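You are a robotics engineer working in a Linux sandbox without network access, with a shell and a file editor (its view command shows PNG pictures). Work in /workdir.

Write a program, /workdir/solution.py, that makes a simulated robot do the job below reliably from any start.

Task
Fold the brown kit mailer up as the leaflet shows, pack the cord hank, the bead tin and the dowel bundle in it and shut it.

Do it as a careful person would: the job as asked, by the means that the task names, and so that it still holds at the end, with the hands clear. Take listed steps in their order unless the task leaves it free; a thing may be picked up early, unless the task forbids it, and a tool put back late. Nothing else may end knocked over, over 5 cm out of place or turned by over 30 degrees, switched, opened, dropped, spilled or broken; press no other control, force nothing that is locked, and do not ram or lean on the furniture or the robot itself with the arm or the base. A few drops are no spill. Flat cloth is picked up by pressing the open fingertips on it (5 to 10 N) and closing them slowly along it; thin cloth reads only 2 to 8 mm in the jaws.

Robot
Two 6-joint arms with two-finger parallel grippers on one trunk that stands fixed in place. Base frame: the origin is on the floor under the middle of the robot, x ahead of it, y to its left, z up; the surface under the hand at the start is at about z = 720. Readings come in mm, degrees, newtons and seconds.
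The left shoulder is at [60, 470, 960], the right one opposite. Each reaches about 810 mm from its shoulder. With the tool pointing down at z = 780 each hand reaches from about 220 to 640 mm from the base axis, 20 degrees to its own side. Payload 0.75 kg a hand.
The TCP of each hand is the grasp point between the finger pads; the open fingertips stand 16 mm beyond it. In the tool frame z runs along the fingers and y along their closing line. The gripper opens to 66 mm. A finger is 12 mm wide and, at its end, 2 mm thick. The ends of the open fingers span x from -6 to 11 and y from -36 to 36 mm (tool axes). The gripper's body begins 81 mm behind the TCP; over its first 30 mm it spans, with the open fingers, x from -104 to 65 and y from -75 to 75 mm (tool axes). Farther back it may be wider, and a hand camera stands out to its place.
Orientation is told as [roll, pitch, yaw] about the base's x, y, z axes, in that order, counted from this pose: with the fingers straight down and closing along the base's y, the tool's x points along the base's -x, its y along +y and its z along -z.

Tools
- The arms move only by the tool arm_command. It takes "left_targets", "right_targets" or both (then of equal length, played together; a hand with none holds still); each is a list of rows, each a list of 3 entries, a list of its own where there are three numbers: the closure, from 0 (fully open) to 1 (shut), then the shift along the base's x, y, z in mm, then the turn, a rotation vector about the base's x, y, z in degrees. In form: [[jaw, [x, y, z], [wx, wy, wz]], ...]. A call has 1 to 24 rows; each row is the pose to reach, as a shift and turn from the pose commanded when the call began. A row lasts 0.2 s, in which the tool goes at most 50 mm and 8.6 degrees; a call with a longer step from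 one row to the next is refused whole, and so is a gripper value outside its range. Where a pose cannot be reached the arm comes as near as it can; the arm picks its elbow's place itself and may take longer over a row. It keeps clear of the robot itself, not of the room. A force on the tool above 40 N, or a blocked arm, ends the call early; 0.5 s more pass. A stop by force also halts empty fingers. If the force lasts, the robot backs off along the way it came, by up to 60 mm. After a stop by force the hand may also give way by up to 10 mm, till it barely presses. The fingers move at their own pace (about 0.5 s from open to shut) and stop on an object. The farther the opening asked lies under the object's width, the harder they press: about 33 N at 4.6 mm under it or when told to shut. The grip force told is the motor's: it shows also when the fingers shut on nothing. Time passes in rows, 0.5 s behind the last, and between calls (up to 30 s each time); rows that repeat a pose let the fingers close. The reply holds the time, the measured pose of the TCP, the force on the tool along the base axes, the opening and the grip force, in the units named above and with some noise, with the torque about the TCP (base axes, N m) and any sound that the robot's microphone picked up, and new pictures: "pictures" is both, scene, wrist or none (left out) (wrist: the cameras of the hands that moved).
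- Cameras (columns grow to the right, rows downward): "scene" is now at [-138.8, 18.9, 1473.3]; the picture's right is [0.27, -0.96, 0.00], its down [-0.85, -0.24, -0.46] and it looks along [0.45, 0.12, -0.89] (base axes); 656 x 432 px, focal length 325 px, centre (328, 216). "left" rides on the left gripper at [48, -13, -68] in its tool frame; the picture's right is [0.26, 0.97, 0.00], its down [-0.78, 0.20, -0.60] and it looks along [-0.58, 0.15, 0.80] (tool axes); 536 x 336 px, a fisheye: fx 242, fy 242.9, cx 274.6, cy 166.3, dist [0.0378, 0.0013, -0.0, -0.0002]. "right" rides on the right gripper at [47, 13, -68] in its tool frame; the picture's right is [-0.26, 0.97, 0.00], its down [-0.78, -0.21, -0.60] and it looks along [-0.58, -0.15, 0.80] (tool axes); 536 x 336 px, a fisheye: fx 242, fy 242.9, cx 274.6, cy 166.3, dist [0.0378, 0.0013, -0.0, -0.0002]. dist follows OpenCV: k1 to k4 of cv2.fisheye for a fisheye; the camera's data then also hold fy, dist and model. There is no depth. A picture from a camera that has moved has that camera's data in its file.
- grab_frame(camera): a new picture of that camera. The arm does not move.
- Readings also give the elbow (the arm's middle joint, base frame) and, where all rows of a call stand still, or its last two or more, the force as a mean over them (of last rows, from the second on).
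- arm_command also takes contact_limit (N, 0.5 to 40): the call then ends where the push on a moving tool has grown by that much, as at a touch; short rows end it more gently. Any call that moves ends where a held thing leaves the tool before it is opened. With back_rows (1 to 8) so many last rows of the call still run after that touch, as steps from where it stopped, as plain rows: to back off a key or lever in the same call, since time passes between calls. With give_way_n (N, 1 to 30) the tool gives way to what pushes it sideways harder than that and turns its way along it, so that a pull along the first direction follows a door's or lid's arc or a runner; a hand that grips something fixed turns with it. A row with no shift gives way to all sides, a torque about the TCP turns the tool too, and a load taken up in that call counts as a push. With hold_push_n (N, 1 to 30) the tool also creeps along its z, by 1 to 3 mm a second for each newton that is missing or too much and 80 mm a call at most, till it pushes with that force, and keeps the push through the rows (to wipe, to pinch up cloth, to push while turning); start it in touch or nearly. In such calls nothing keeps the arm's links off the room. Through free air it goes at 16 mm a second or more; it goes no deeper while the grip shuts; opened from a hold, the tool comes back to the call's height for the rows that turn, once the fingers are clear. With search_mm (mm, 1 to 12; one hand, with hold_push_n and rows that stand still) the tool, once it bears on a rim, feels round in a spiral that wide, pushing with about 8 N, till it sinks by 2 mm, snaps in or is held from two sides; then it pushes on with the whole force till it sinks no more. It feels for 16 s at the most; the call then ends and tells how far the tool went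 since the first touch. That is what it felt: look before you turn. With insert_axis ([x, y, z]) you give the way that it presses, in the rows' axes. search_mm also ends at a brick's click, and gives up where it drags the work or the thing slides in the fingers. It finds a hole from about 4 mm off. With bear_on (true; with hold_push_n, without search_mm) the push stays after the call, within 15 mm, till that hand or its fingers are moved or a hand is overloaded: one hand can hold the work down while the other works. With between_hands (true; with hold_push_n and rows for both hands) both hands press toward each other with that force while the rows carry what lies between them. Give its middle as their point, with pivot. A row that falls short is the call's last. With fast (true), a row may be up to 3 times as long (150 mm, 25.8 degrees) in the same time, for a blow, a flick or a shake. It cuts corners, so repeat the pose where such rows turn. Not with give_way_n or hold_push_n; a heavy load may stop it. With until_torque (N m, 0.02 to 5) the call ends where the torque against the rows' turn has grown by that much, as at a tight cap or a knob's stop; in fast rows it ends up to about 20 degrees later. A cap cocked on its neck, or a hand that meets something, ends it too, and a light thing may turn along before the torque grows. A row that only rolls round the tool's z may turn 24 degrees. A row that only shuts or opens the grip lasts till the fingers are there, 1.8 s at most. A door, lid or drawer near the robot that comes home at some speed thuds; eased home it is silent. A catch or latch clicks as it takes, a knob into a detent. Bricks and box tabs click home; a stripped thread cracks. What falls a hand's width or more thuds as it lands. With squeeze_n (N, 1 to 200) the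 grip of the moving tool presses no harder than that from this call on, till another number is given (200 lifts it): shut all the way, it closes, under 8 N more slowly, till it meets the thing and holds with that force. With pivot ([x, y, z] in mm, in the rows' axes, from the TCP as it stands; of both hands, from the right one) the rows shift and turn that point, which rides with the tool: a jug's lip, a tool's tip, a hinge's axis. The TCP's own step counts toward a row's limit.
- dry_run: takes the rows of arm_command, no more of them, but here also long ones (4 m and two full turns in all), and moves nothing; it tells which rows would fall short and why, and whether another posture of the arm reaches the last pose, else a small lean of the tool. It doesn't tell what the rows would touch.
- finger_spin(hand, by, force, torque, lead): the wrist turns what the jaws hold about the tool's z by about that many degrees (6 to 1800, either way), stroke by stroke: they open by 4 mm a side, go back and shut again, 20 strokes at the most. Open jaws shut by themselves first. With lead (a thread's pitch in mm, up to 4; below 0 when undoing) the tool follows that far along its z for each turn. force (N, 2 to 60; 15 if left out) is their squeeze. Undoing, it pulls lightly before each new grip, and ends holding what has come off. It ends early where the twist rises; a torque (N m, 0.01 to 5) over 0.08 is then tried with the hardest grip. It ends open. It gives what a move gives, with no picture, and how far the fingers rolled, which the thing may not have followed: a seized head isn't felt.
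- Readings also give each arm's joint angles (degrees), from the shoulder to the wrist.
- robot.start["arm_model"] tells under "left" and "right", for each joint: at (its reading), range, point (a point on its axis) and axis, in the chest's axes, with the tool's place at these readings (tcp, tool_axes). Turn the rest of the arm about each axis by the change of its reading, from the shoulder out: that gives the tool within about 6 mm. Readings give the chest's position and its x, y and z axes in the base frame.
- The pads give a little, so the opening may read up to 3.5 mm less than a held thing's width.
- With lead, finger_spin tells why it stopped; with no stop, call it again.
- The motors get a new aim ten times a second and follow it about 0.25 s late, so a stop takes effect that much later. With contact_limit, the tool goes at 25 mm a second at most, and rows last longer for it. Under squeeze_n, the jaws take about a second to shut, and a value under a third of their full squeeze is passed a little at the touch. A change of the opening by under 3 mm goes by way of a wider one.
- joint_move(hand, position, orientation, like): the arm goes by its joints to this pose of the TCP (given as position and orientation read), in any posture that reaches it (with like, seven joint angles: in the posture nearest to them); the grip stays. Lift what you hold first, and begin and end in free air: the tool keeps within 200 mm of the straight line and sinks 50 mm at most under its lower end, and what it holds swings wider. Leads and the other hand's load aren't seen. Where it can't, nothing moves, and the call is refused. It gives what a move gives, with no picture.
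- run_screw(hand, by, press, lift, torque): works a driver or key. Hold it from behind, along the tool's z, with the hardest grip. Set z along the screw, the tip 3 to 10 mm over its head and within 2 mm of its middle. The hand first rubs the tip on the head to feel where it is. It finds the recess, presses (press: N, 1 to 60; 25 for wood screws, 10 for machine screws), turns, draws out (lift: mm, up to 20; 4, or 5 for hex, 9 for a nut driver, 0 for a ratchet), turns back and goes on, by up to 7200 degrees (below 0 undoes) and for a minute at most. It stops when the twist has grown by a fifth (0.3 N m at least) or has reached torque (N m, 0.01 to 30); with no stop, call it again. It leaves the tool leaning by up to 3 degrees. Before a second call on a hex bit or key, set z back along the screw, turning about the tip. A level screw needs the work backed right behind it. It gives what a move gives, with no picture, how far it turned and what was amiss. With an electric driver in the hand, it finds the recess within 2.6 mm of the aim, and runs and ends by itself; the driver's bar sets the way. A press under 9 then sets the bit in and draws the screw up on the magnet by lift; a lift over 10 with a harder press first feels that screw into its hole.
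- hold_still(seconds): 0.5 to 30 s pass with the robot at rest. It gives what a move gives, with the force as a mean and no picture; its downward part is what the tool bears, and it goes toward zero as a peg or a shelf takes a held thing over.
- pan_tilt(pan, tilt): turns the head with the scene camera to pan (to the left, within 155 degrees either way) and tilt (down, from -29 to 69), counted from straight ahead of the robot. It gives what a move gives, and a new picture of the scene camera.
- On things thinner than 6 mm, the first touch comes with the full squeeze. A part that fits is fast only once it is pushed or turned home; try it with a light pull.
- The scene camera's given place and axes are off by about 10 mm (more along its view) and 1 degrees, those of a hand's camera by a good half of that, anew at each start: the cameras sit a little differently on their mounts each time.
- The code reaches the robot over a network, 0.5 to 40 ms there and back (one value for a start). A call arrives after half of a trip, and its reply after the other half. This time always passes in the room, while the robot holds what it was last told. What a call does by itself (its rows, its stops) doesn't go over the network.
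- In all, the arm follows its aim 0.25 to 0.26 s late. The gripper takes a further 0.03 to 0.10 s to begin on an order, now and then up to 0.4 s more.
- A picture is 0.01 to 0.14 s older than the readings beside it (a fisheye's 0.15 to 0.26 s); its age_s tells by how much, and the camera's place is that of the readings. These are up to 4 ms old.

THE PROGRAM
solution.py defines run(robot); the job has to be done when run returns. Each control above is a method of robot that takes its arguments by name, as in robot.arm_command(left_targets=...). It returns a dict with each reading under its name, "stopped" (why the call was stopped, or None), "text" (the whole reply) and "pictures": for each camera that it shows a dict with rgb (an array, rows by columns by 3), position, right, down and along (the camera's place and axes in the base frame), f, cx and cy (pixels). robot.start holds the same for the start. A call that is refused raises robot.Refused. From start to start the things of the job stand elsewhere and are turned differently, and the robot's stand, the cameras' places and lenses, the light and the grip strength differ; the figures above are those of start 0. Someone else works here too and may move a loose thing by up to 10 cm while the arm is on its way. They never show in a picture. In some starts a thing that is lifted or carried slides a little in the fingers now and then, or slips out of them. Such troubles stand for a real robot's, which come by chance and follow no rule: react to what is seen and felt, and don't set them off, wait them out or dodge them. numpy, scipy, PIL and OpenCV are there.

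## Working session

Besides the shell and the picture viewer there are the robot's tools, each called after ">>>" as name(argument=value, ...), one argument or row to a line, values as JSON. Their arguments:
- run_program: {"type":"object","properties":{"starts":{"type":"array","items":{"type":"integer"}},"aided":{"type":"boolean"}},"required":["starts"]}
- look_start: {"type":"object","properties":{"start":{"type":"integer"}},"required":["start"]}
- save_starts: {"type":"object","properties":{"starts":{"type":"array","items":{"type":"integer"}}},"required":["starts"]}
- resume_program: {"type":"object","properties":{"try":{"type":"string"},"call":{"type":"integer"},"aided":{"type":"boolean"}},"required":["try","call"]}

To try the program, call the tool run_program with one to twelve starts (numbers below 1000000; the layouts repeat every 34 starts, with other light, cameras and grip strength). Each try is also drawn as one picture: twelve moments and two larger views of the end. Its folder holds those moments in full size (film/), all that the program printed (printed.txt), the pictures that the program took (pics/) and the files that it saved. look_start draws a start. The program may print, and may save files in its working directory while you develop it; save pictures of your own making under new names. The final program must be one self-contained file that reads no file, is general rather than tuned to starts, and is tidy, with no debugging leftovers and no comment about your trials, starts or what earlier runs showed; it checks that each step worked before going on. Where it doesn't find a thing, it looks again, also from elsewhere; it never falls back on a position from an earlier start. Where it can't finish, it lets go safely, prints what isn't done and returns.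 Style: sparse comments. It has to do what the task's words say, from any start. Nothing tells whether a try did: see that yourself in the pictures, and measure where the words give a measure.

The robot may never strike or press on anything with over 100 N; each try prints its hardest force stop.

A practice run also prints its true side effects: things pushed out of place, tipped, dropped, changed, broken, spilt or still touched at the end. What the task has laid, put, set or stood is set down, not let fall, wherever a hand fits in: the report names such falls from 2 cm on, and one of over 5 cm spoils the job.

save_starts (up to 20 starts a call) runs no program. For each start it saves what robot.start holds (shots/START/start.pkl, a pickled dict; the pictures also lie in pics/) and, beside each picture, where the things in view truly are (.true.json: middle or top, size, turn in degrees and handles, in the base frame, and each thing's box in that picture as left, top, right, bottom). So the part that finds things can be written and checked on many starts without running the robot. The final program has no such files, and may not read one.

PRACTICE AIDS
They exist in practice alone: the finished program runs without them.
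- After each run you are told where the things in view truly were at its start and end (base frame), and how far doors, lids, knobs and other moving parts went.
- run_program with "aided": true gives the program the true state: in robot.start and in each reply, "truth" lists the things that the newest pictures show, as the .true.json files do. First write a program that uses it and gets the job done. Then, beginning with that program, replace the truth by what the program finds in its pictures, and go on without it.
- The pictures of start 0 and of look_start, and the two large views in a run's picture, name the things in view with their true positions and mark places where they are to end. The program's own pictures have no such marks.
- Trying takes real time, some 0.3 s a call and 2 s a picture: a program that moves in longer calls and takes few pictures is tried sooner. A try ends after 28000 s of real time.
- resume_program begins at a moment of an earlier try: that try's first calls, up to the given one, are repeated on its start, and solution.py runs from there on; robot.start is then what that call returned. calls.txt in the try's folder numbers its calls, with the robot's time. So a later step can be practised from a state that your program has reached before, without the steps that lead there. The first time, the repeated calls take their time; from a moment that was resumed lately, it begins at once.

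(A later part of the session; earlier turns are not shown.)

View /workdir/tmp/v.png

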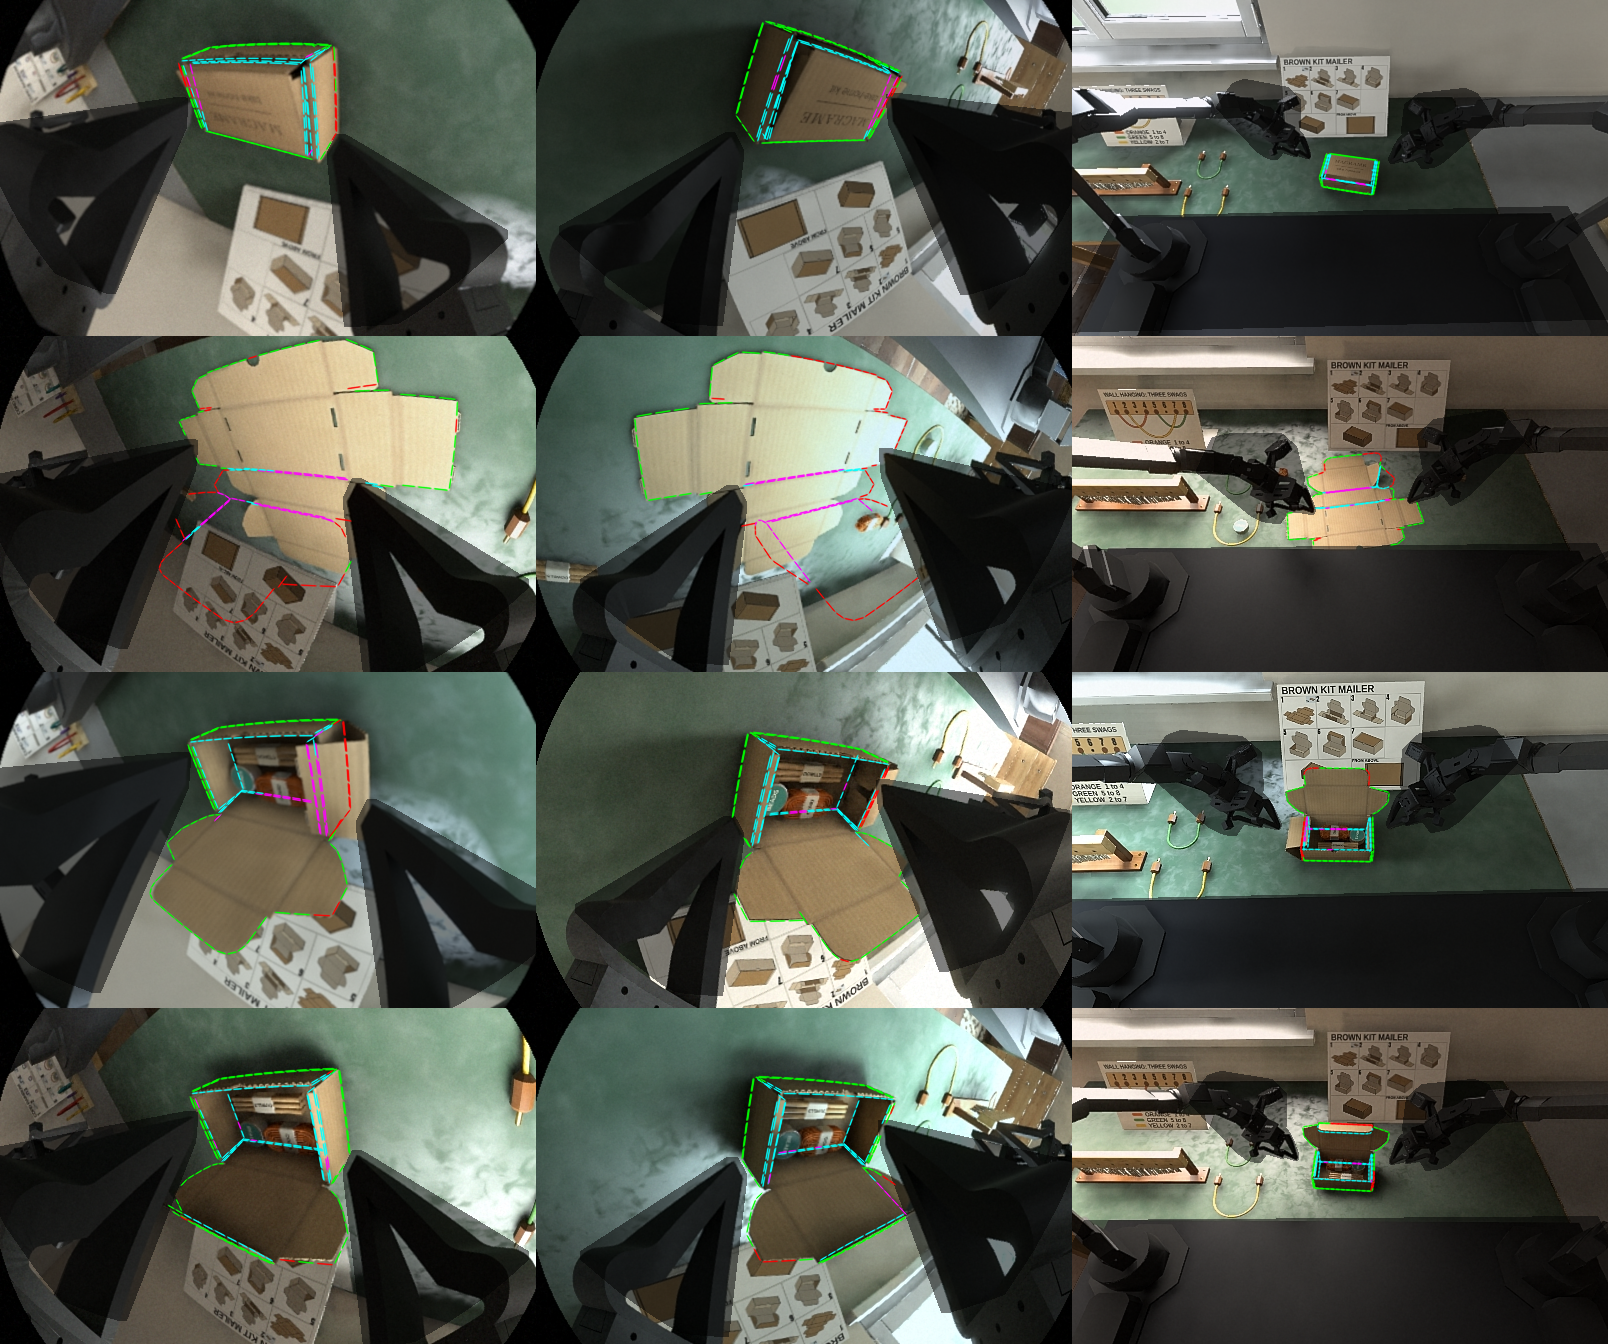

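```bash
cd /workdir; ls; wc -l src/*.py; cat mk.py; cat src/a_geom.py src/b_view.py
```

```text
__pycache__
build.sh
dev
mk.py
old
pics
runs
shots
solution.py
src
start0
tmp
  271 src/a_geom.py
  108 src/b_view.py
  171 src/c_blank.py
   79 src/c_panels.py
  209 src/c_see.py
  218 src/d_bench.py
  426 src/e_fold.py
  139 src/f_pack.py
  139 src/g_job.py
 1760 total
#!/usr/bin/env python3
"mk.py final | mk.py [see=bi] [last=7] [exp=x1] [from=063:120]"
import sys,glob,base64,pickle,py_compile
s=''.join(open(f).read() for f in sorted(glob.glob('/workdir/src/*.py')))
if sys.argv[1:]!=['final']:
    o=dict(a.split('=') for a in sys.argv[1:]); r=None
    for one in o['from'].split(',') if 'from' in o else []:
        run,call=one.split(':'); d=sorted(glob.glob('/workdir/runs/%s*'%run),key=len)[0]; cps=pickle.load(open(d+'/cps.pkl','rb'))
        if int(call) not in cps: sys.exit('checkpoints: %s'%sorted(cps))
        r=(r or [])+[(int(call),base64.b64encode(cps[int(call)]).decode())]
    s+=open('/workdir/dev/harness.py').read()+'RESUME=%r\nSEEING=%r\nLAST=%s\nCALLS=%s\n'%(r,o.get('see',''),o.get('last',9),o.get('calls',700))
    if 'exp' in o: s+=open('/workdir/dev/%s.py'%o['exp']).read()
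open('/workdir/solution.py','w').write(s); py_compile.compile('/workdir/solution.py',doraise=True)
"""Folds a roll-end mailer, packs three things in it and shuts it. Lengths in mm, angles in degrees."""
import re
from collections import namedtuple

import cv2
import numpy as np
from scipy.optimize import least_squares
from scipy.spatial import cKDTree
from scipy.spatial.transform import Rotation

SIDE = {'left': 1, 'right': -1}
OTHER = {'left': 'right', 'right': 'left'}
DOWN = np.diag([-1., 1., -1.])
UP = np.array([0., 0., 1.])
TABLE = 720.
CARD = 2.8


class Trouble(Exception):
    pass


# ---------------------------------------------------------------- geometry

def vec(*a):
    return np.array(a, float)


def unit(v):
    v = np.asarray(v, float)
    return v / np.linalg.norm(v, axis=-1, keepdims=True)


def turn(w):
    return cv2.Rodrigues(np.radians(np.asarray(w, float)))[0]


def turn_of(R):
    return Rotation.from_matrix(R).as_rotvec(degrees=True)


def rx(a):
    return turn([a, 0, 0])


def ry(a):
    return turn([0, a, 0])


def rz(a):
    return turn([0, 0, a])


def sin(a):
    return np.sin(np.radians(a))


def cos(a):
    return np.cos(np.radians(a))


def atan2(y, x):
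    return np.degrees(np.arctan2(y, x))


def wrap(a, period=360):
    return (a + period / 2) % period - period / 2


# ---------------------------------------------------------------- arms

JOINT_LOW = vec(-175, -104, 2, -175, 8, -175)
JOINT_HIGH = vec(175, 70, 178, 175, 126, 175)
STIFFNESS = vec(1., 4.6, 4., .9, 3., .2)  # N m per degree
TIP = vec(3.5, 0, 15.6)

# A waypoint: the point between the fingertips, the tool's axes, the opening and a force to exert there.
Way = namedtuple('Way', 'p R jaw push', defaults=(None, np.zeros(3)))


def shoulder(hand):
    return vec(60, 470 * SIDE[hand], 960)


def forward(hand, q):
    s = SIDE[hand]
    R = rz(-s * q[0]) @ ry(q[1])
    p = shoulder(hand) + R @ vec(60, 0, 300)
    R = R @ ry(q[2])
    p = p + 300 * R[:, 2]
    R = R @ rz(-s * q[3]) @ ry(q[4]) @ rz(-s * q[5])
    return p + 200 * R[:, 2], R


def inverse(hand, p, R):
    s = SIDE[hand]
    w = p - 200 * R[:, 2] - shoulder(hand)
    upper, flat, d = np.hypot(60, 300), np.hypot(w[0], w[1]), np.linalg.norm(w)
    heading, rise = atan2(w[1], w[0]), atan2(flat, w[2])
    q1 = rise - np.degrees(np.arccos(min(1, (upper ** 2 + d * d - 9e4) / (2 * upper * d)))) - 11.31
    fore = rise + np.degrees(np.arccos(min(1, (9e4 + d * d - upper ** 2) / (600 * d))))
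    M = (rz(heading) @ ry(fore)).T @ R
    return vec(-s * heading, q1, fore - q1, -s * atan2(M[1, 2], M[0, 2]),
               np.degrees(np.arccos(np.clip(M[2, 2], -1, 1))), -s * atan2(M[2, 1], -M[2, 0]))


def slack(q):
    """How far the joints sag under the arm's weight, and how far friction holds them back."""
    elbow = sin(q[1] + q[2])
    load = .6 * sin(q[1] + 11) + .4 * elbow
    return vec(0, 1.55 * load, .15 + .23 * elbow, 0, 0, 0), vec(.12, .24 + .78 * load, .28 + .13 * elbow, .17, .16, .2)


def read_pose(reply, hand):
    R = Rotation.from_euler('xyz', reply[hand + '_orientation'], degrees=True).as_matrix() @ DOWN
    return np.array(reply[hand + '_position'], float), R


def camera_pose(picture):
    axes = np.array([picture['right'], picture['down'], picture['along']], float).T
    return np.array(picture['position'], float), Rotation.from_matrix(axes).as_matrix()


def subdivide(last, waypoints, step, swing):
    """Rows of waypoints, one for each hand, no longer than step and swing."""
    rows = []
    for points in waypoints:
        points = [b._replace(jaw=a.jaw) if b.jaw is None else b for a, b in zip(last, points)]
        legs = [(a, b, turn_of(b.R @ a.R.T)) for a, b in zip(last, points)]
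        n = int(np.ceil(max(max(np.linalg.norm(b.p - a.p) / step, np.linalg.norm(w) / swing, 1) for a, b, w in legs) - 1e-3))
        rows += [[Way(a.p + (b.p - a.p) * f, turn(w * f) @ a.R, a.jaw + (b.jaw - a.jaw) * f, a.push + (b.push - a.push) * f)
                  for a, b, w in legs] for f in np.arange(1, n + 1) / n]
        last = points
    return rows


class Arm:
    """One arm in true coordinates: undoes the joints' offsets, sag and friction."""

    def __init__(self, name, reply):
        self.name, self.side = name, SIDE[name]
        self.offset, self.mount = np.zeros(6), np.zeros(6)
        self.take(reply)
        self.start_afresh()
        self.jaw = self.gap
        (p, R), (camera_p, camera_R) = read_pose(reply, name), camera_pose(reply['pictures'][name])
        self.seat = R.T @ (camera_p - p), R.T @ camera_R

    def take(self, reply):
        self.q = inverse(self.name, *read_pose(reply, self.name))
        self.gap = float(reply[self.name + '_finger_gap'])
        self.force = np.array(reply.get(self.name + '_mean force', reply[self.name + '_contact_force']), float)

    def at_ease(self):
        """The command that holds the arm where it is."""
        return forward(self.name, self.q - slack(self.q)[0])

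    def start_afresh(self):
        self.sent, self.aim, self.strained = self.at_ease(), self.q.copy(), self.q.copy()
        self.lead, self.drift, self.push = np.zeros(6), np.zeros(3), np.zeros(3)

    def pose(self, q=None):
        """The point between the fingertips and the tool's axes."""
        p, R = forward(self.name, (self.q if q is None else q) + self.offset)
        return p + R @ TIP, R

    def joints(self, tip, R):
        return inverse(self.name, tip - R @ TIP, R) - self.offset

    def margin(self, tip, R):
        q = self.joints(tip, R)
        return min((q - JOINT_LOW).min(), (JOINT_HIGH - q).min())

    def jacobian(self, q):
        tip = self.pose(q)[0]
        return np.array([self.pose(q + step)[0] - tip for step in np.eye(6) * .01]) * 100

    def command(self, q, push):
        strained = q + (np.degrees(self.jacobian(q) @ push / 1000) / STIFFNESS if push.any() else 0)
        self.lead = np.clip(self.lead + (strained - self.strained) / .12, -1, 1)
        self.aim, self.strained, self.push = q, strained, push
        sag, friction = slack(q)
        p, R = forward(self.name, strained - sag + friction * self.lead)
        return p + self.drift, R

    def miss(self):
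        return self.pose(self.aim)[0] - self.pose()[0]

    def here(self):
        return Way(*self.pose(self.aim), self.jaw, self.push)

    def sweep(self, ways):
        """Joint by joint from pose to pose, so that the wrist unwinds the way that its range allows."""
        stops, path = [self.aim] + [self.joints(w.p, w.R) for w in ways], []
        for a, b, way in zip(stops, stops[1:], ways):
            n = int((np.abs(b - a) / (5, 5, 5, 7.5, 7.5, 7.5)).max()) + 1
            path += [Way(*self.pose(a + (b - a) * f), way.jaw) for f in np.arange(1, n + 1) / n]
        return path


class Hands:
    def __init__(self, robot):
        self.robot, self.reply, self.heard, self.carrying = robot, robot.start, '', None
        self.arms = {h: Arm(h, robot.start) for h in SIDE}

    def __getitem__(self, hand):
        return self.arms[hand]

    def take(self, reply):
        self.reply = reply
        self.heard += ' '.join(line for line in reply['text'].split('\n') if line.startswith('heard'))
        for arm in self.arms.values():
            arm.take(reply)
        return reply

    def move(self, paths, step=38., swing=7., rest=0, free=0., pictures='none', **options):
        """paths: hand -> waypoints, as many for each hand. free: nothing is touched; this share of the miss is learnt."""
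        arms = [self[h] for h in paths]
        dense = subdivide([a.here() for a in arms], zip(*paths.values()), step, swing)
        dense += [dense[-1]] * rest
        for i, arm in enumerate(arms):
            if min(arm.margin(*points[i][:2]) for points in dense) < min(0, arm.margin(*arm.here()[:2]) - 1):
                raise Trouble("a place is out of the %s hand's reach" % arm.name)
        rows = [[Way(*a.command(a.joints(w.p, w.R), w.push), w.jaw) for a, w in zip(arms, points)] for points in dense]
        self.send(arms, subdivide([Way(*a.sent, a.jaw) for a in arms], rows, 49.5, 8.5), pictures, options)
        for arm in arms if free else ():
            arm.drift = arm.drift + free * np.clip(arm.miss(), -5, 5)

    def send(self, arms, rows, pictures, options):
        while rows:
            size = int(np.ceil(len(rows) / np.ceil(len(rows) / 24)))
            part = list(zip(*rows[:size]))
            targets = {a.name + '_targets': [[float(np.clip(1 - jaw / 66, 0, 1)), (p - a.sent[0]).tolist(),
                                              turn_of(R @ a.sent[1].T).tolist()] for p, R, jaw, _ in mine]
                       for a, mine in zip(arms, part)}
            reply = self.take(self.robot.arm_command(**targets, pictures='none' if rows[size:] else pictures, **options))
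            for arm, mine in zip(arms, part):
                arm.sent, arm.jaw = mine[-1][:2], mine[-1][2]
            stop = reply['stopped'] or ''
            if 'left the tool' in stop and not self.carrying:
                # A flap slid off the fingers. The stop has eased both hands, so both take up their aims again.
                idle = [a for a in self.arms.values() if a not in arms]
                rows = rows[int(re.search(r'row (\d+)', stop)[1]):] or rows[-1:]
                rows, arms = [row + [Way(*a.sent, a.jaw) for a in idle] for row in rows], arms + idle
                for arm in arms:
                    arm.sent = arm.at_ease()
                rows = subdivide([Way(*a.sent, w.jaw) for a, w in zip(arms, rows[0])], rows, 49.5, 8.5)
            elif stop or 'out of reach' in reply['text']:
                for arm in self.arms.values() if stop else arms:
                    arm.start_afresh()
                raise Trouble(stop or 'an arm fell short')
            else:
                rows = rows[size:]

    def go(self, hand, *waypoints, **options):
        self.move({hand: waypoints}, **options)

    def reach(self, hand, *waypoints):
        """Through free air, and on till the hand has come to rest on its aim."""
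        self.go(hand, *waypoints, step=25, free=.7)
        arm = self[hand]
        for _ in range(2):
            if np.linalg.norm(arm.miss()) > 2.5:
                arm.strained = arm.joints(arm.pose()[0], arm.here().R)
                self.go(hand, arm.here(), free=.4)

    def wait(self, seconds):
        self.take(self.robot.hold_still(seconds=seconds))

    def look(self, camera):
        return View(self.robot.grab_frame(camera=camera)['pictures'][camera], self.arms.get(camera))


# ---------------------------------------------------------------- pictures

def sample(image, px):
    px = np.asarray(px, np.float32)
    return cv2.remap(image, px[..., 0], px[..., 1], cv2.INTER_LINEAR, borderMode=cv2.BORDER_REPLICATE)


class View:
    def __init__(self, picture, arm=None):
        self.data, self.arm = picture, arm
        self.rgb = cv2.GaussianBlur(np.asarray(picture['rgb'], np.float32), (0, 0), .6)
        self.red = np.ascontiguousarray(self.rgb[..., 0])
        self.brown = self.rgb @ np.float32([1, -.75, -.25])
        self.p, self.R = camera_pose(picture)
        if arm:
            self.seat, self.gap = arm.seat, arm.gap
            R = self.R @ arm.seat[1].T
            self.q = inverse(arm.name, self.p - R @ arm.seat[0], R)
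            self.replaced()

    def replaced(self):
        self.p, self.R = self.placed(self.arm.offset, self.arm.mount)
        return self

    def seated(self, mount):
        return self.seat[0] + mount[3:], turn(mount[:3]) @ self.seat[1]

    def placed(self, offset, mount):
        p, R = forward(self.arm.name, self.q + offset)
        seat_p, seat_R = self.seated(mount)
        return p + R @ seat_p, R @ seat_R

    def project(self, points, pose=None):
        p, R = pose or (self.p, self.R)
        X, c = (points - p) @ R, self.data
        if 'dist' in c:
            r = np.maximum(np.hypot(X[..., 0], X[..., 1]), 1e-9)
            t, k = np.arctan2(r, X[..., 2]), c['dist']
            t2 = t * t
            scale = t * (1 + t2 * (k[0] + t2 * (k[1] + t2 * (k[2] + t2 * k[3])))) / r
        else:
            scale = 1 / np.maximum(X[..., 2], 1e-6)
        return np.stack([c['f'] * scale * X[..., 0] + c['cx'], c.get('fy', c['f']) * scale * X[..., 1] + c['cy']], -1)

    def inside(self, px, border=4):
        h, w = self.red.shape
        ok = (px[..., 0] > border) & (px[..., 0] < w - 1 - border) & (px[..., 1] > border) & (px[..., 1] < h - 1 - border)
        if 'dist' in self.data:
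            ok &= np.hypot(px[..., 0] - self.data['cx'], px[..., 1] - self.data['cy']) < 262
        return ok

    def prepare(self, hands):
        """Warmth and brightness for finding the card's edges, and a mask of what the robot hides."""
        r, g, b = np.log(self.rgb + 6).transpose(2, 0, 1)
        self.tones = np.dstack([np.clip(r - .4 * g - .6 * b, .02, .27), (r + g) / 2])
        self.true_pose, self.give = (self.p, self.R), np.zeros(6)
        self.hidden = np.zeros(r.shape, np.uint8)
        for arm in [self.arm] if self.arm else hands.arms.values():
            p, R = arm.pose()
            finger = FINGER_POINTS + (0, arm.gap / 2, 0)
            if self.arm:
                parts = [self.project(part, self.seated(arm.mount)) for part in (finger[finger[:, 2] > -50], finger[finger[:, 2] > -50] * (1, -1, 1))]
            else:
                parts = [self.project(p + (part - TIP) @ R.T) for part in (finger, finger * (1, -1, 1), BODY_POINTS)]
            for px in parts:
                cv2.fillConvexPoly(self.hidden, cv2.convexHull(np.int32(px)), 1)
        if not self.arm:
            cv2.fillConvexPoly(self.hidden, np.int32(self.project(np.array([(160, 600, 885), (160, -600, 885), (-100, -600, 885), (-100, 600, 885)]))), 1)
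        self.hidden = cv2.dilate(self.hidden, np.ones((9, 9) if self.arm else (3, 3)))
        return self

    def open(self, px):
        return self.inside(px) & (sample(self.hidden, px.reshape(-1, *px.shape[-2:])).reshape(px.shape[:-1]) == 0)

    def plan(self, xs, ys, z):
        """The picture laid flat on a level plane, and where it shows that plane."""
        X, Y = np.meshgrid(xs, ys, indexing='ij')
        px = self.project(np.stack([X, Y, np.full_like(X, z)], -1))
        return sample(self.rgb, px), self.inside(px)

    def across(self, points, along, outward, pose=None):
        """Pixels of edge points and their outward normals in the picture."""
        px = self.project(points, pose)
        t = self.project(points + .5 * along, pose) - px
        n = unit(np.stack([t[:, 1], -t[:, 0]], 1) + 1e-12)
        return px, n * np.sign(((self.project(points + .5 * outward, pose) - px) * n).sum(1))[:, None]


def steps(image, px, n, reach):
    """How much the picture falls outward, every half pixel within reach."""
    s = np.arange(-reach - 1, reach + 1.01, .5)
    line = sample(image, px[:, None] + s[None, :, None] * n[:, None])
    return s[2:-2], line[:, :-4] - line[:, 4:], line[:, :-4]


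def peaks(s, score):
    k, i = np.clip(score.argmax(1), 1, len(s) - 2), np.arange(len(score))
    a, b, c = score[i, k - 1], score[i, k], score[i, k + 1]
    return s[k] + .5 * np.clip(.5 * (a - c) / np.minimum(a - 2 * b + c, -1e-6), -1, 1), (i, k)


def card_map(rgb, seen):
    """1 on card, -1 on the table, 0 where it is neither."""
    tint = (rgb @ np.float32([1, -.75, -.25])) / (rgb.mean(-1) + 12)
    bright = rgb[..., 0] > .4 * np.percentile(rgb[..., 0][seen & (tint > .05)], 75) if (seen & (tint > .05)).any() else seen
    return np.float32(((tint > .05) & (tint < .5) & bright) * 1. - ((tint < -.03) & (rgb[..., 1] > .95 * rgb[..., 2]))) * seen
```

```bash
cd /workdir; cat src/c_blank.py src/c_panels.py
```

```text
# ---------------------------------------------------------------- the flat blank
# Box frame: origin under the base's middle, x toward the lid, y to the left.

RIM = [(269, 0), (269, 58), (266, 69), (259, 76), (250, 79), (217.5, 79), (217.5, 83.5), (211, 83.5), (192, 132),
       (159, 132), (135, 116), (122, 105), (116, 94), None, (109, 92), (108, 114), (93, 139), (61, 139), None,
       (55, 141), (55, 151), (51, 151), (48, 213), (40, 213), None, (15, 213), (0, 213), (-15, 213), None, (-40, 213),
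       (-48, 213), (-51, 151), (-55, 151), (-55, 141), None, (-61, 139), (-93, 139), (-108, 114), (-109, 92),
       (-111, 88), (-111, 20)]
SLOTS = [(39, 85), (17, 85), (17, 89), (39, 89), None, (-17, 85), (-39, 85), (-39, 89), (-17, 89)]
OUTLINE = np.array([p for p in RIM if p] + [(p[0], -p[1]) for p in RIM[::-1] if p], float)


def rim_points(line, spacing=5.):
    points, normals = [], []
    for a, b in zip(line, line[1:]):
        if a and b and np.hypot(b[0] - a[0], b[1] - a[1]) > 6:
            a, b = vec(*a), vec(*b)
            t, n = unit(b - a), max(1, int(np.linalg.norm(b - a) / spacing))
            for f in (np.arange(n) + .5) / n:
                p = a + 1.5 * t + (b - a - 3 * t) * f
                points += [(p[0], p[1], CARD), (p[0], -p[1], CARD)]
                normals += [(t[1], -t[0], 0), (t[1], t[0], 0)]
    return np.array(points), np.array(normals)


BLANK = rim_points(RIM + [None] + SLOTS)


class Frame:
    def __init__(self, x, y, yaw):
        self.x, self.y, self.yaw = x, y, yaw
        self.origin, self.R = vec(x, y, TABLE), rz(yaw)

    def __call__(self, *p):
        return self.origin + np.asarray(p[0] if len(p) == 1 else p, float) @ self.R.T

    def local(self, p):
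        return (p - self.origin) @ self.R

    def values(self):
        return vec(self.x, self.y, self.yaw)


def search_blank(view, near, reach, yaws, scales=(1.,), cell=4.):
    """The place where the blank's shape best covers what looks like card."""
    span = int(300 / cell)
    grid = np.arange(-span - int(reach / cell), span + int(reach / cell) + 1) * cell
    seen = card_map(*view.plan(near[0] + grid, near[1] + grid, TABLE + CARD))
    best = (-np.inf,)
    for yaw in yaws:
        for scale in scales:
            shape = np.zeros((2 * span + 1,) * 2, np.uint8)
            corners = (OUTLINE @ rz(yaw)[:2, :2].T * scale / cell + span)[:, ::-1]
            cv2.fillPoly(shape, [np.int32(corners * 16)], 1, shift=4)
            band = cv2.dilate(shape, np.ones((13, 13))) - cv2.erode(shape, np.ones((13, 13)))
            weight = np.float32(band * (2. * shape - 1) + .25 * shape)
            score = cv2.matchTemplate(seen, weight, cv2.TM_CCORR) / np.abs(weight).sum()
            i, j = np.unravel_index(score.argmax(), score.shape)
            if score[i, j] > best[0]:
                best = score[i, j], Frame(near[0] + grid[i + span], near[1] + grid[j + span], yaw), scale
    return best


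def blank_edges(view, frame, pose, reach):
    """Points of the blank's rim, the pixels where they are found and the normals there."""
    points, out = frame(BLANK[0]), BLANK[1] @ frame.R.T
    points[:, 2] -= CARD / 2 * (((pose[0] - points) * out).sum(1) > 0)
    px, n = view.across(points, np.cross(out, UP), out, pose)
    s, tint, _ = steps(view.brown, px, n, reach)
    _, fall, level = steps(view.red, px, n, reach)
    off, at = peaks(s, tint if reach > 3 else np.where(tint > 2, fall, 0))
    ok = view.inside(px) & (tint[at] > 5) & (level[at] - fall[at] > .3 * level[at])
    return frame.local(points[ok]), (px + off[:, None] * n)[ok], n[ok]


def edge_misses(view, frame, pose, edges):
    return ((view.project(frame(edges[0]), pose) - edges[1]) * edges[2]).sum(1)


def fit_camera(view, frame, pose, reaches=(18, 12, 8, 5, 3, 3)):
    """Moves the camera till the blank fits its picture; gives the pose and the edges that fit."""
    def moved(x):
        return pose[0] + x[3:], turn(x[:3]) @ pose[1]
    x = np.zeros(6)
    for reach in reaches:
        edges = blank_edges(view, frame, moved(x), reach)
        x = least_squares(lambda x: np.r_[edge_misses(view, frame, moved(x), edges) * 6 / reach, x[:3] / 4, x[3:] / 15],
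                          x, loss='cauchy', max_nfev=12).x
    good = np.abs(edge_misses(view, frame, moved(x), edges)) < 1.2
    return moved(x), tuple(e[good] for e in edges), good.mean() if len(good) else 0.


def match_blank(view, frame):
    """Where a hand's camera stands in the box frame, or None."""
    _, found, scale = search_blank(view, frame.origin, 88, frame.yaw + np.arange(-12, 13, 3), (.9, .95, 1, 1.05, 1.1))
    back = frame.R @ found.R.T
    guess = frame.origin + back @ (view.p - found.origin) / scale, back @ view.R
    fits = [fit_camera(view, frame, pose) for pose in (guess, (view.p, view.R))]
    (p, R), edges, share = max(fits, key=lambda f: len(f[1][0]))
    return (frame.local(p), frame.R.T @ R) if len(edges[0]) > 70 and share > .65 else None


# ---------------------------------------------------------------- calibration

def finger_edges(gap):
    """Outline of the fingertips in the tool frame: points, directions, outward directions."""
    lines = [((7.3, -.4, 15.6), (-.2, -.4, 15.6), (0, 0, 1), 5), ((-1.9, -.2, 13.6), (-13.4, 2.7, -20), (-1, 0, 0), 10),
             ((8.7, 1.8, 13.6), (14.3, 10.2, -10), (1, 0, 0), 10)]
    rows = []
    for s in (1, -1):
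        for a, b, out, count in lines:
            a, b = (vec(p[0], s * (gap / 2 + p[1]), p[2]) for p in (a, b))
            rows += [(a + (b - a) * f, unit(b - a), out) for f in np.linspace(0, 1, count)]
    return tuple(np.array(column, float) for column in zip(*rows))


def match_fingers(views):
    """The fingertips' edges in pictures taken with the same opening."""
    view = views[0]
    image = np.mean([np.log(v.rgb.mean(-1) + 8) for v in views], 0)
    points, along, out = finger_edges(view.gap)
    p, R = view.seat
    px, n = view.across(points, along, out, view.seat)
    grid = np.arange(-15, 15.1, 1.25)
    shifts = np.stack(np.meshgrid(grid, grid, grid), -1).reshape(-1, 3)
    px = view.project(points[None] - shifts[:, None], view.seat)
    x = shifts[np.minimum(sample(image, px + 2.5 * n) - sample(image, px - 2.5 * n), .7).sum(1).argmax()]
    for reach in (5, 3, 3):
        px, n = view.across(points, along, out, (p + x, R))
        s, fall, _ = steps(np.exp(image), px, n, reach)
        off, at = peaks(s, -fall)
        ok = fall[at] < -8
        edges = points[ok], (px + off[:, None] * n)[ok], n[ok]
        x = least_squares(lambda x: ((view.project(edges[0], (p + x, R)) - edges[1]) * edges[2]).sum(1), x, loss='cauchy').x
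    return view, edges, x


def solve_calibration(hands, frame, matches, fingers, touches=()):
    """Joint offsets, camera mounts and the blank's place, from all pictures and touches at once."""
    spread = np.r_[np.tile(np.r_[1.5, 1, 1, 3, 2, 3, [.7] * 3, [6] * 3], 2), 30, 30, 5]
    start = np.r_[np.zeros(24), frame.values()]
    part = {'left': slice(0, 12), 'right': slice(12, 24)}
    marks = np.array([(x, y, z) for x in (-40, 40) for y in (-40, 40) for z in (0, 120)], float)

    def misses(x):
        box, out = Frame(*x[24:]), []
        for view, (p, R) in matches:
            mine = x[part[view.arm.name]]
            told_p, told_R = view.placed(mine[:6], mine[6:])
            out.append((box.local(told_p + marks @ told_R.T) - p - marks @ R.T).ravel())
        return np.array(out)

    def residual(x):
        out = [misses(x).ravel() / 1.7, (x - start) / spread]
        for view, edges, _ in fingers:
            pose = view.seated(x[part[view.arm.name]][6:])
            out.append(((view.project(edges[0], pose) - edges[1]) * edges[2]).sum(1) / 1.5)
        for hand, q in touches:
            p, R = forward(hand, q + x[part[hand]][:6])
            out.append(np.repeat((p + R @ TIP)[2] - TABLE - CARD + .5, 10) / 1.5)
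        return np.concatenate(out)

    x = start.copy()
    for view, _, shift in fingers:
        x[part[view.arm.name]][9:] = shift
    x = least_squares(residual, x, x_scale=spread, loss='soft_l1').x
    for h in SIDE:
        hands[h].offset, hands[h].mount = x[part[h]][:6], x[part[h]][6:]
    return Frame(*x[24:]), np.sqrt((misses(x) ** 2).mean(1))


# ---------------------------------------------------------------- the hinged panels

def mirrored(half):
    return half + [(x, -y) for x, y in half[::-1]]


def panel_table():
    """name -> parent, a point of the crease, its axis and the outline, all as on the flat blank."""
    table = {
        'base': (None, (0, 0), (1, 0), mirrored([(-54, 93), (54, 93)])),
        'front': ('base', (-54, 0), (0, 1), mirrored([(-54, 90), (-111, 90)])),
        'back': ('base', (54, 0), (0, -1), mirrored([(54, 90), (112, 90)])),
        'lid': ('back', (112, 0), (0, -1), mirrored([(112, 82), (216.7, 82)])),
        'tuck': ('lid', (216.7, 0), (0, -1), mirrored([(216.7, 79), (250, 79), (259, 76), (266, 69), (269, 58)]))}
    for hand, s in SIDE.items():
        for name, parent, y, outline in (
                ('front ear', 'front', 90, [(-57, 90), (-61, 139), (-93, 139), (-108, 114), (-109, 90)]),
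                ('back ear', 'back', 90, [(57, 90), (61, 139), (93, 139), (108, 114), (109, 90)]),
                ('outer', 'base', 93.2, [(-55, 93.2), (-55, 151.2), (55, 151.2), (55, 93.2)]),
                ('top', hand + ' outer', 151.2, [(-51, 151.2), (-51, 158.1), (51, 158.1), (51, 151.2)]),
                ('inner', hand + ' top', 158.1, [(-51, 158.1), (-48, 214), (48, 214), (51, 158.1)]),
                ('wing', 'lid', 82, [(114, 82), (116, 94), (122, 105), (135, 116), (159, 132), (192, 132), (211, 82)])):
            table[hand + ' ' + name] = (parent, (0, s * y), (s, 0), [(x, s * y) for x, y in outline])
    return {name: (parent, vec(*at, CARD / 2), vec(*axis, 0), np.c_[outline, np.full(len(outline), CARD / 2)])
            for name, (parent, at, axis, outline) in table.items()}


PANELS = panel_table()


def folded(angles):
    """name -> shift and turn that take a panel from the flat blank to its place."""
    places = {None: (np.zeros(3), np.eye(3))}
    for name, (parent, at, axis, _) in PANELS.items():
        p, R = places[parent]
        bend = turn(axis * angles.get(name, 0.))
        places[name] = p + R @ (at - bend @ at), R @ bend
    del places[None]
    return places


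# ---------------------------------------------------------------- room for the hands

def block(low, high, spacing=9.):
    """Points that fill the space between two sections (z, x from, x to, y from, y to)."""
    points = []
    for z, x0, x1, y0, y1 in np.linspace(low, high, int(abs(high[0] - low[0]) / spacing) + 2):
        xs, ys = (np.linspace(a, b, int(abs(b - a) / spacing) + 2) for a, b in ((x0, x1), (y0, y1)))
        points += [(x, y, z) for x in xs for y in ys]
    return np.array(points)


SIZES = {'bead tin': (44, 44, 20), 'cord hank': (84, 41, 20), 'dowel bundle': (110, 25, 17)}
FINGER = [(15.6, -1.2, 8.3, -.4, 1.1), (-30, -17, 19, 3.6, 17.3), (-55, -24, 31, 4, 26), (-81, -24, 25, 4, 28)]
FINGER_POINTS = np.vstack([block(a, b) for a, b in zip(FINGER, FINGER[1:])])
BODY_POINTS = np.vstack([block((-81, -30, 22, -75, 75), (-111, -30, 22, -75, 75), 12),
                         block((-95, -104, 0, -26, 26), (-142, -104, 0, -26, 26), 12),
                         block((-64, 40, 66, -30, 30), (-95, 20, 66, -30, 30), 12),
                         block((-111, -36, 36, -36, 36), (-235, -36, 36, -36, 36), 20)])


def hand_points(way, load=None):
    """load: the size of a thing between the fingers."""
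    finger = FINGER_POINTS + (0, (load[1] if load else way.jaw) / 2, 0)
    points = [finger, finger * (1, -1, 1), BODY_POINTS]
    if load:
        section = -load[0] / 2, load[0] / 2, -load[1] / 2, load[1] / 2
        points.append(TIP + block((-16, *section), (5, *section)))
    return way.p + (np.vstack(points) - TIP) @ way.R.T


def card_points(box, angles):
    points = []
    for name, (p, R) in folded(angles).items():
        (x0, y0, z), (x1, y1, _) = PANELS[name][3].min(0), PANELS[name][3].max(0)
        points.append(p + np.unique(block((z, x0, x1, y0, y1), (z, x0, x1, y0, y1), 7), axis=0) @ R.T)
    return box(np.vstack(points))
```

```bash
cd /workdir; cat src/c_see.py
```

```text
# ---------------------------------------------------------------- the mailer in pictures

NAMES = list(PANELS)


def panel_edges(length=17.):
    """Short pieces of all outlines (panel, middle, half length, outward direction), and the outlines as half planes."""
    pieces, bounds = [], np.zeros((len(NAMES), 10, 3), np.float32)
    for k, name in enumerate(NAMES):
        corners = PANELS[name][3]
        for i, (a, b) in enumerate(zip(corners, np.roll(corners, -1, 0))):
            out = unit(np.cross(b - a, UP))
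            out *= np.sign(out @ (a - corners.mean(0)))
            bounds[k, i] = *out[:2], -out @ a
            n = int(round(np.linalg.norm(b - a) / length))
            pieces += [(k, a + (b - a) * (j + .5) / n, (b - a) / n / 2, out) for j in range(n)]
    return [np.array(column) for column in zip(*pieces)], bounds


(EDGE_PANEL, EDGE_AT, EDGE_HALF, EDGE_OUT), BOUNDS = panel_edges()
Edges = namedtuple('Edges', 'index face px along normal alone weight scale')


class Shape:
    """The mailer at a place and with its panels at given angles."""

    def __init__(self, box, angles):
        self.box, self.angles = box, angles
        p, R = map(np.array, zip(*folded(angles).values()))
        self.p, self.R = box(p), box.R @ R

    def turned(self, vectors, index=slice(None)):
        return np.einsum('nij,nj->ni', self.R[EDGE_PANEL[index]], vectors)

    def points(self, index=slice(None), face=0.):
        return self.p[EDGE_PANEL[index]] + self.turned(EDGE_AT[index] + np.outer(face, UP), index)

    def hits(self, eye, points):
        """For each panel and point, how far behind the point the line of sight meets the panel."""
        start = np.float32(np.einsum('kji,kj->ki', self.R, eye - self.p))[:, :, None]
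        rays = np.float32(self.R.transpose(0, 2, 1)) @ np.float32(points - eye).T
        share = (CARD / 2 - start[:, 2]) / (rays[:, 2] + 1e-9)
        flat = start + share[:, None] * rays
        flat[:, 2] = 1
        return np.where(((BOUNDS @ flat).max(1) <= 0) & (share > 0), (share - 1) * np.linalg.norm(points - eye, axis=1), np.inf)

    def edges(self, view):
        """The pieces of outline that should show in a view. alone: no card lies behind them."""
        at, half, normal = self.points(), self.turned(EDGE_HALF), self.R[EDGE_PANEL, :, 2]
        aside = unit(np.cross(at - view.p, half))
        aside *= np.where((aside * self.turned(EDGE_OUT)).sum(1) < 0, -1, 1)[:, None]
        face = CARD / 2 * np.clip(4 * (aside * normal).sum(1), -1, 1)
        at = at + face[:, None] * normal
        px, along, across = view.project(np.array([at, at + half, at + aside]))
        along, across = along - px, across - px
        n = unit(along[:, ::-1] * (1, -1) + 1e-9)
        scale, rows = (across * n).sum(1), np.arange(len(at))
        before, beside = np.split(self.hits(view.p, np.vstack([at, at + 3.5 * aside])), 2, 1)
        before[EDGE_PANEL, rows] = np.inf
        next_to = beside.argmin(0)
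        gap = beside[next_to, rows]
        flush = (np.abs(gap) < 9) & (np.abs((self.R[next_to, :, 2] * normal).sum(1)) > .94)
        size = np.hypot(*along.T)
        ok = (before.min(0) > -2.5) & ~flush & (gap > -12) & (size > 1) & view.open(px)
        return Edges(rows[ok], face[ok], px[ok], along[ok], (n * np.sign(scale)[:, None])[ok], np.isinf(gap)[ok],
                     np.sqrt(np.minimum(size, 12) / 10)[ok], np.abs(scale)[ok])


def evidence(view, edges, slack):
    """How well each edge shows within about slack mm of its place, and how many pixels off."""
    width = np.maximum(slack * edges.scale, 1.)[:, None]
    stride = max(1., np.median(width) / 2) if len(width) else 1.
    s = np.arange(-7, 8) * stride
    px = edges.px[:, None, None] + s[:, None, None] * edges.normal[:, None, None] + vec(-.7, 0, .7)[:, None] * edges.along[:, None, None]
    line = sample(view.tones, px.reshape(len(px), -1, 2)).reshape(len(px), len(s), 3, 2).mean(2)
    fall = line[:, :-2] - line[:, 2:]
    strength = np.where(edges.alone[:, None], fall[..., 0] / .09, np.abs(fall[..., 1]) / .16)
    near = np.exp(-.5 * (s[1:-1] / width) ** 2)
    k, i = np.clip((np.tanh(strength) * near).argmax(1), 1, len(s) - 4), np.arange(len(px))
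    k = np.clip(k + np.array([strength[i, k - 1], strength[i, k], strength[i, k + 1]]).argmax(0) - 1, 1, len(s) - 4)
    a, b, c = strength[i, k - 1], strength[i, k], strength[i, k + 1]
    off = s[k + 1] + stride * np.clip(.5 * (a - c) / np.minimum(a - 2 * b + c, -1e-6), -1, 1)
    return (np.tanh(strength) * near).max(1), off


def agreement(views, shape, slack):
    total = 0.
    for view in views:
        edges = shape.edges(view)
        if len(edges.px):
            total += (edges.weight * (evidence(view, edges, slack)[0] - .4) * np.where(edges.alone, 1, .8)).sum()
    return total


def outline_share(views, shape):
    found = []
    for view in views:
        edges = shape.edges(view)
        found += list(evidence(view, edges, 2.5)[0][edges.alone] > .5) if len(edges.px) else []
    return np.sum(found) / max(len(found), 30)


def slide_shape(views, shape, reach, twist, pace):
    """The place near by where the outline lies best along the border of what looks like card."""
    shifts, yaws = np.arange(-reach, reach + 1, pace), np.arange(-twist, twist + .1, pace / 2.5)
    grid = np.array([(x, y, 0) for x in shifts for y in shifts])
    score = np.zeros((len(yaws), len(grid)))
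    for view in views:
        edges = shape.edges(view)
        edges = Edges(*(column[edges.alone] for column in edges))
        if len(edges.px):
            local, inward = shape.box.local(shape.points(edges.index)), (pace * edges.scale + 1)[:, None] * edges.normal
            warmth = cv2.GaussianBlur(view.tones[..., 0], (0, 0), pace * np.median(edges.scale) / 2)
            for i, yaw in enumerate(yaws):
                px = view.project(Frame(*shape.box.values() + (0, 0, yaw))(local) + grid[:, None])
                fall = np.tanh((sample(warmth, px - inward) - sample(warmth, px + inward)) / .14)
                score[i] += np.where(view.open(px), fall, .3) @ edges.weight
    i, j = np.unravel_index(score.argmax(), score.shape)
    return Shape(Frame(*shape.box.values() + (*grid[j, :2], yaws[i])), shape.angles)


def refine_shape(views, shape, spread, slacks):
    """Fits place and angles to the edges; each camera may give a little."""
    start = np.r_[shape.box.values(), [shape.angles[n] for n in NAMES], np.zeros(6 * len(views))]
    spread = np.r_[100, 100, 50, [spread[n] for n in NAMES], np.tile([.25, .25, .25, .8, .8, .8], len(views))]
    cut, poses = 3 + len(NAMES), [v.true_pose for v in views]
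    x = np.r_[start[:cut], np.concatenate([v.give for v in views])]

    def parts(x):
        return Shape(Frame(*x[:3]), dict(zip(NAMES, x[3:cut]))), [(p + g[3:], turn(g[:3]) @ R) for (p, R), g in zip(poses, x[cut:].reshape(-1, 6))]

    for slack in slacks:
        found = []
        for view in views:
            edges = shape.edges(view)
            worth, off = evidence(view, edges, slack) if len(edges.px) else (np.zeros(0),) * 2
            weight = edges.weight * np.clip(2 * worth - .5, 0, 1) * np.where(edges.alone, 1, .5)
            found.append((edges, edges.px + off[:, None] * edges.normal, weight, np.maximum(slack * edges.scale / 2.2, .5)))

        def misses(x):
            shape, cameras = parts(x)
            return np.concatenate([((view.project(shape.points(e.index, e.face), pose) - px) * e.normal).sum(1) / width
                                   for view, pose, (e, px, _, width) in zip(views, cameras, found)])

        miss, weight = misses(x), np.concatenate([f[2] for f in found])
        slope = np.array([misses(x + step) - miss for step in np.eye(len(x)) * .02]).T / .02
        step = np.zeros(len(x))
        for _ in range(5):
            trust = .5 * weight / (1 + (miss + slope @ step) ** 2)
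            step = -np.linalg.solve(slope.T * trust @ slope + np.diag(spread ** -2.), slope.T @ (trust * miss) + (x - start) / spread ** 2)
        x = x + step
        shape, cameras = parts(x)
        for view, pose, give in zip(views, cameras, x[cut:].reshape(-1, 6)):
            (view.p, view.R), view.give = pose, give
    return shape


def bends(name, angles):
    """The angles that a panel may have, with those of the panels that fold with it."""
    hand, _, part = name.partition(' ')
    if part == 'outer':
        return [{name: a, hand + ' top': min(.7 * b, b / 2 + 16, 90), hand + ' inner': b - min(.7 * b, b / 2 + 16, 90)}
                for a in (0, 8, *range(20, 91, 7)) for b in (range(0, 50, 5) if a < 15 else range(10, 181, 10))]
    if name == 'lid' and angles['tuck'] > 50:
        return [{name: a, 'tuck': t} for a in range(-14, 93, 2) for t in {76, 76 if a < 40 else min(110, 177 - a)}]
    low, high, pace = {'front': (0, 92, 4), 'back': (0, 92, 2), 'lid': (-14, 92, 2), 'tuck': (-4, 112, 4)}.get(name, (-20, 112, 4))
    return [{name: a} for a in range(low, high + 1, pace)]


def surprise(angles, expected):
    return sum(min(1., abs(a - expected[name]) / 25) for name, a in angles.items())


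def bend_shape(views, shape, names, expected, reluctance):
    """Tries each of the named panels at all its angles."""
    for name in [n for n in NAMES if n in names and n.split()[-1] not in ('base', 'top', 'inner')]:
        def worth(change):
            return agreement(views, Shape(shape.box, dict(shape.angles, **change)), 3.5) - reluctance * surprise(change, expected)
        options = bends(name, shape.angles)
        shape = Shape(shape.box, dict(shape.angles, **max([{n: shape.angles[n] for n in options[0]}] + options, key=worth)))
    return shape


def fit_shape(views, shape, names, expected, reluctance):
    """From a guess to the nearest shape that fits: (its worth, the shape)."""
    for view in views:
        (view.p, view.R), view.give = view.true_pose, np.zeros(6)
    shape = refine_shape(views, shape, dict.fromkeys(NAMES, 1.), (6, 4))
    spread = {name: 12. if name in names else 4. for name in NAMES}
    for slacks in ((5, 3.5), (3.5, 2.5, 2.5)):
        shape = refine_shape(views, bend_shape(views, shape, names, expected, reluctance), spread, slacks)
    shape.share = outline_share(views, shape)
    return agreement(views, shape, 2.5) - surprise(shape.angles, expected), shape


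def find_shape(views, box, guesses, changed):
    """guesses: sets of angles, the likeliest first. Looks farther afield while the outline fits badly."""
    def best_of(shapes, names, reluctance):
        return max(fits + [fit_shape(views, shape, names, guesses[0], reluctance) for shape in shapes], key=lambda fit: fit[0])

    fits = []
    fits = [best_of([slide_shape(views, Shape(box, angles), 24, 6.4, 4) for angles in guesses], changed, 1.5)]
    if fits[0][1].share < .72:
        fits = [best_of([slide_shape(views, slide_shape(views, Shape(box, angles), 130, 32, 10), 12, 4.8, 4) for angles in guesses], changed, 1.5)]
    if fits[0][1].share < .85:
        fits = [best_of([fits[0][1]], NAMES, 4)]
    return fits[0][1]
```

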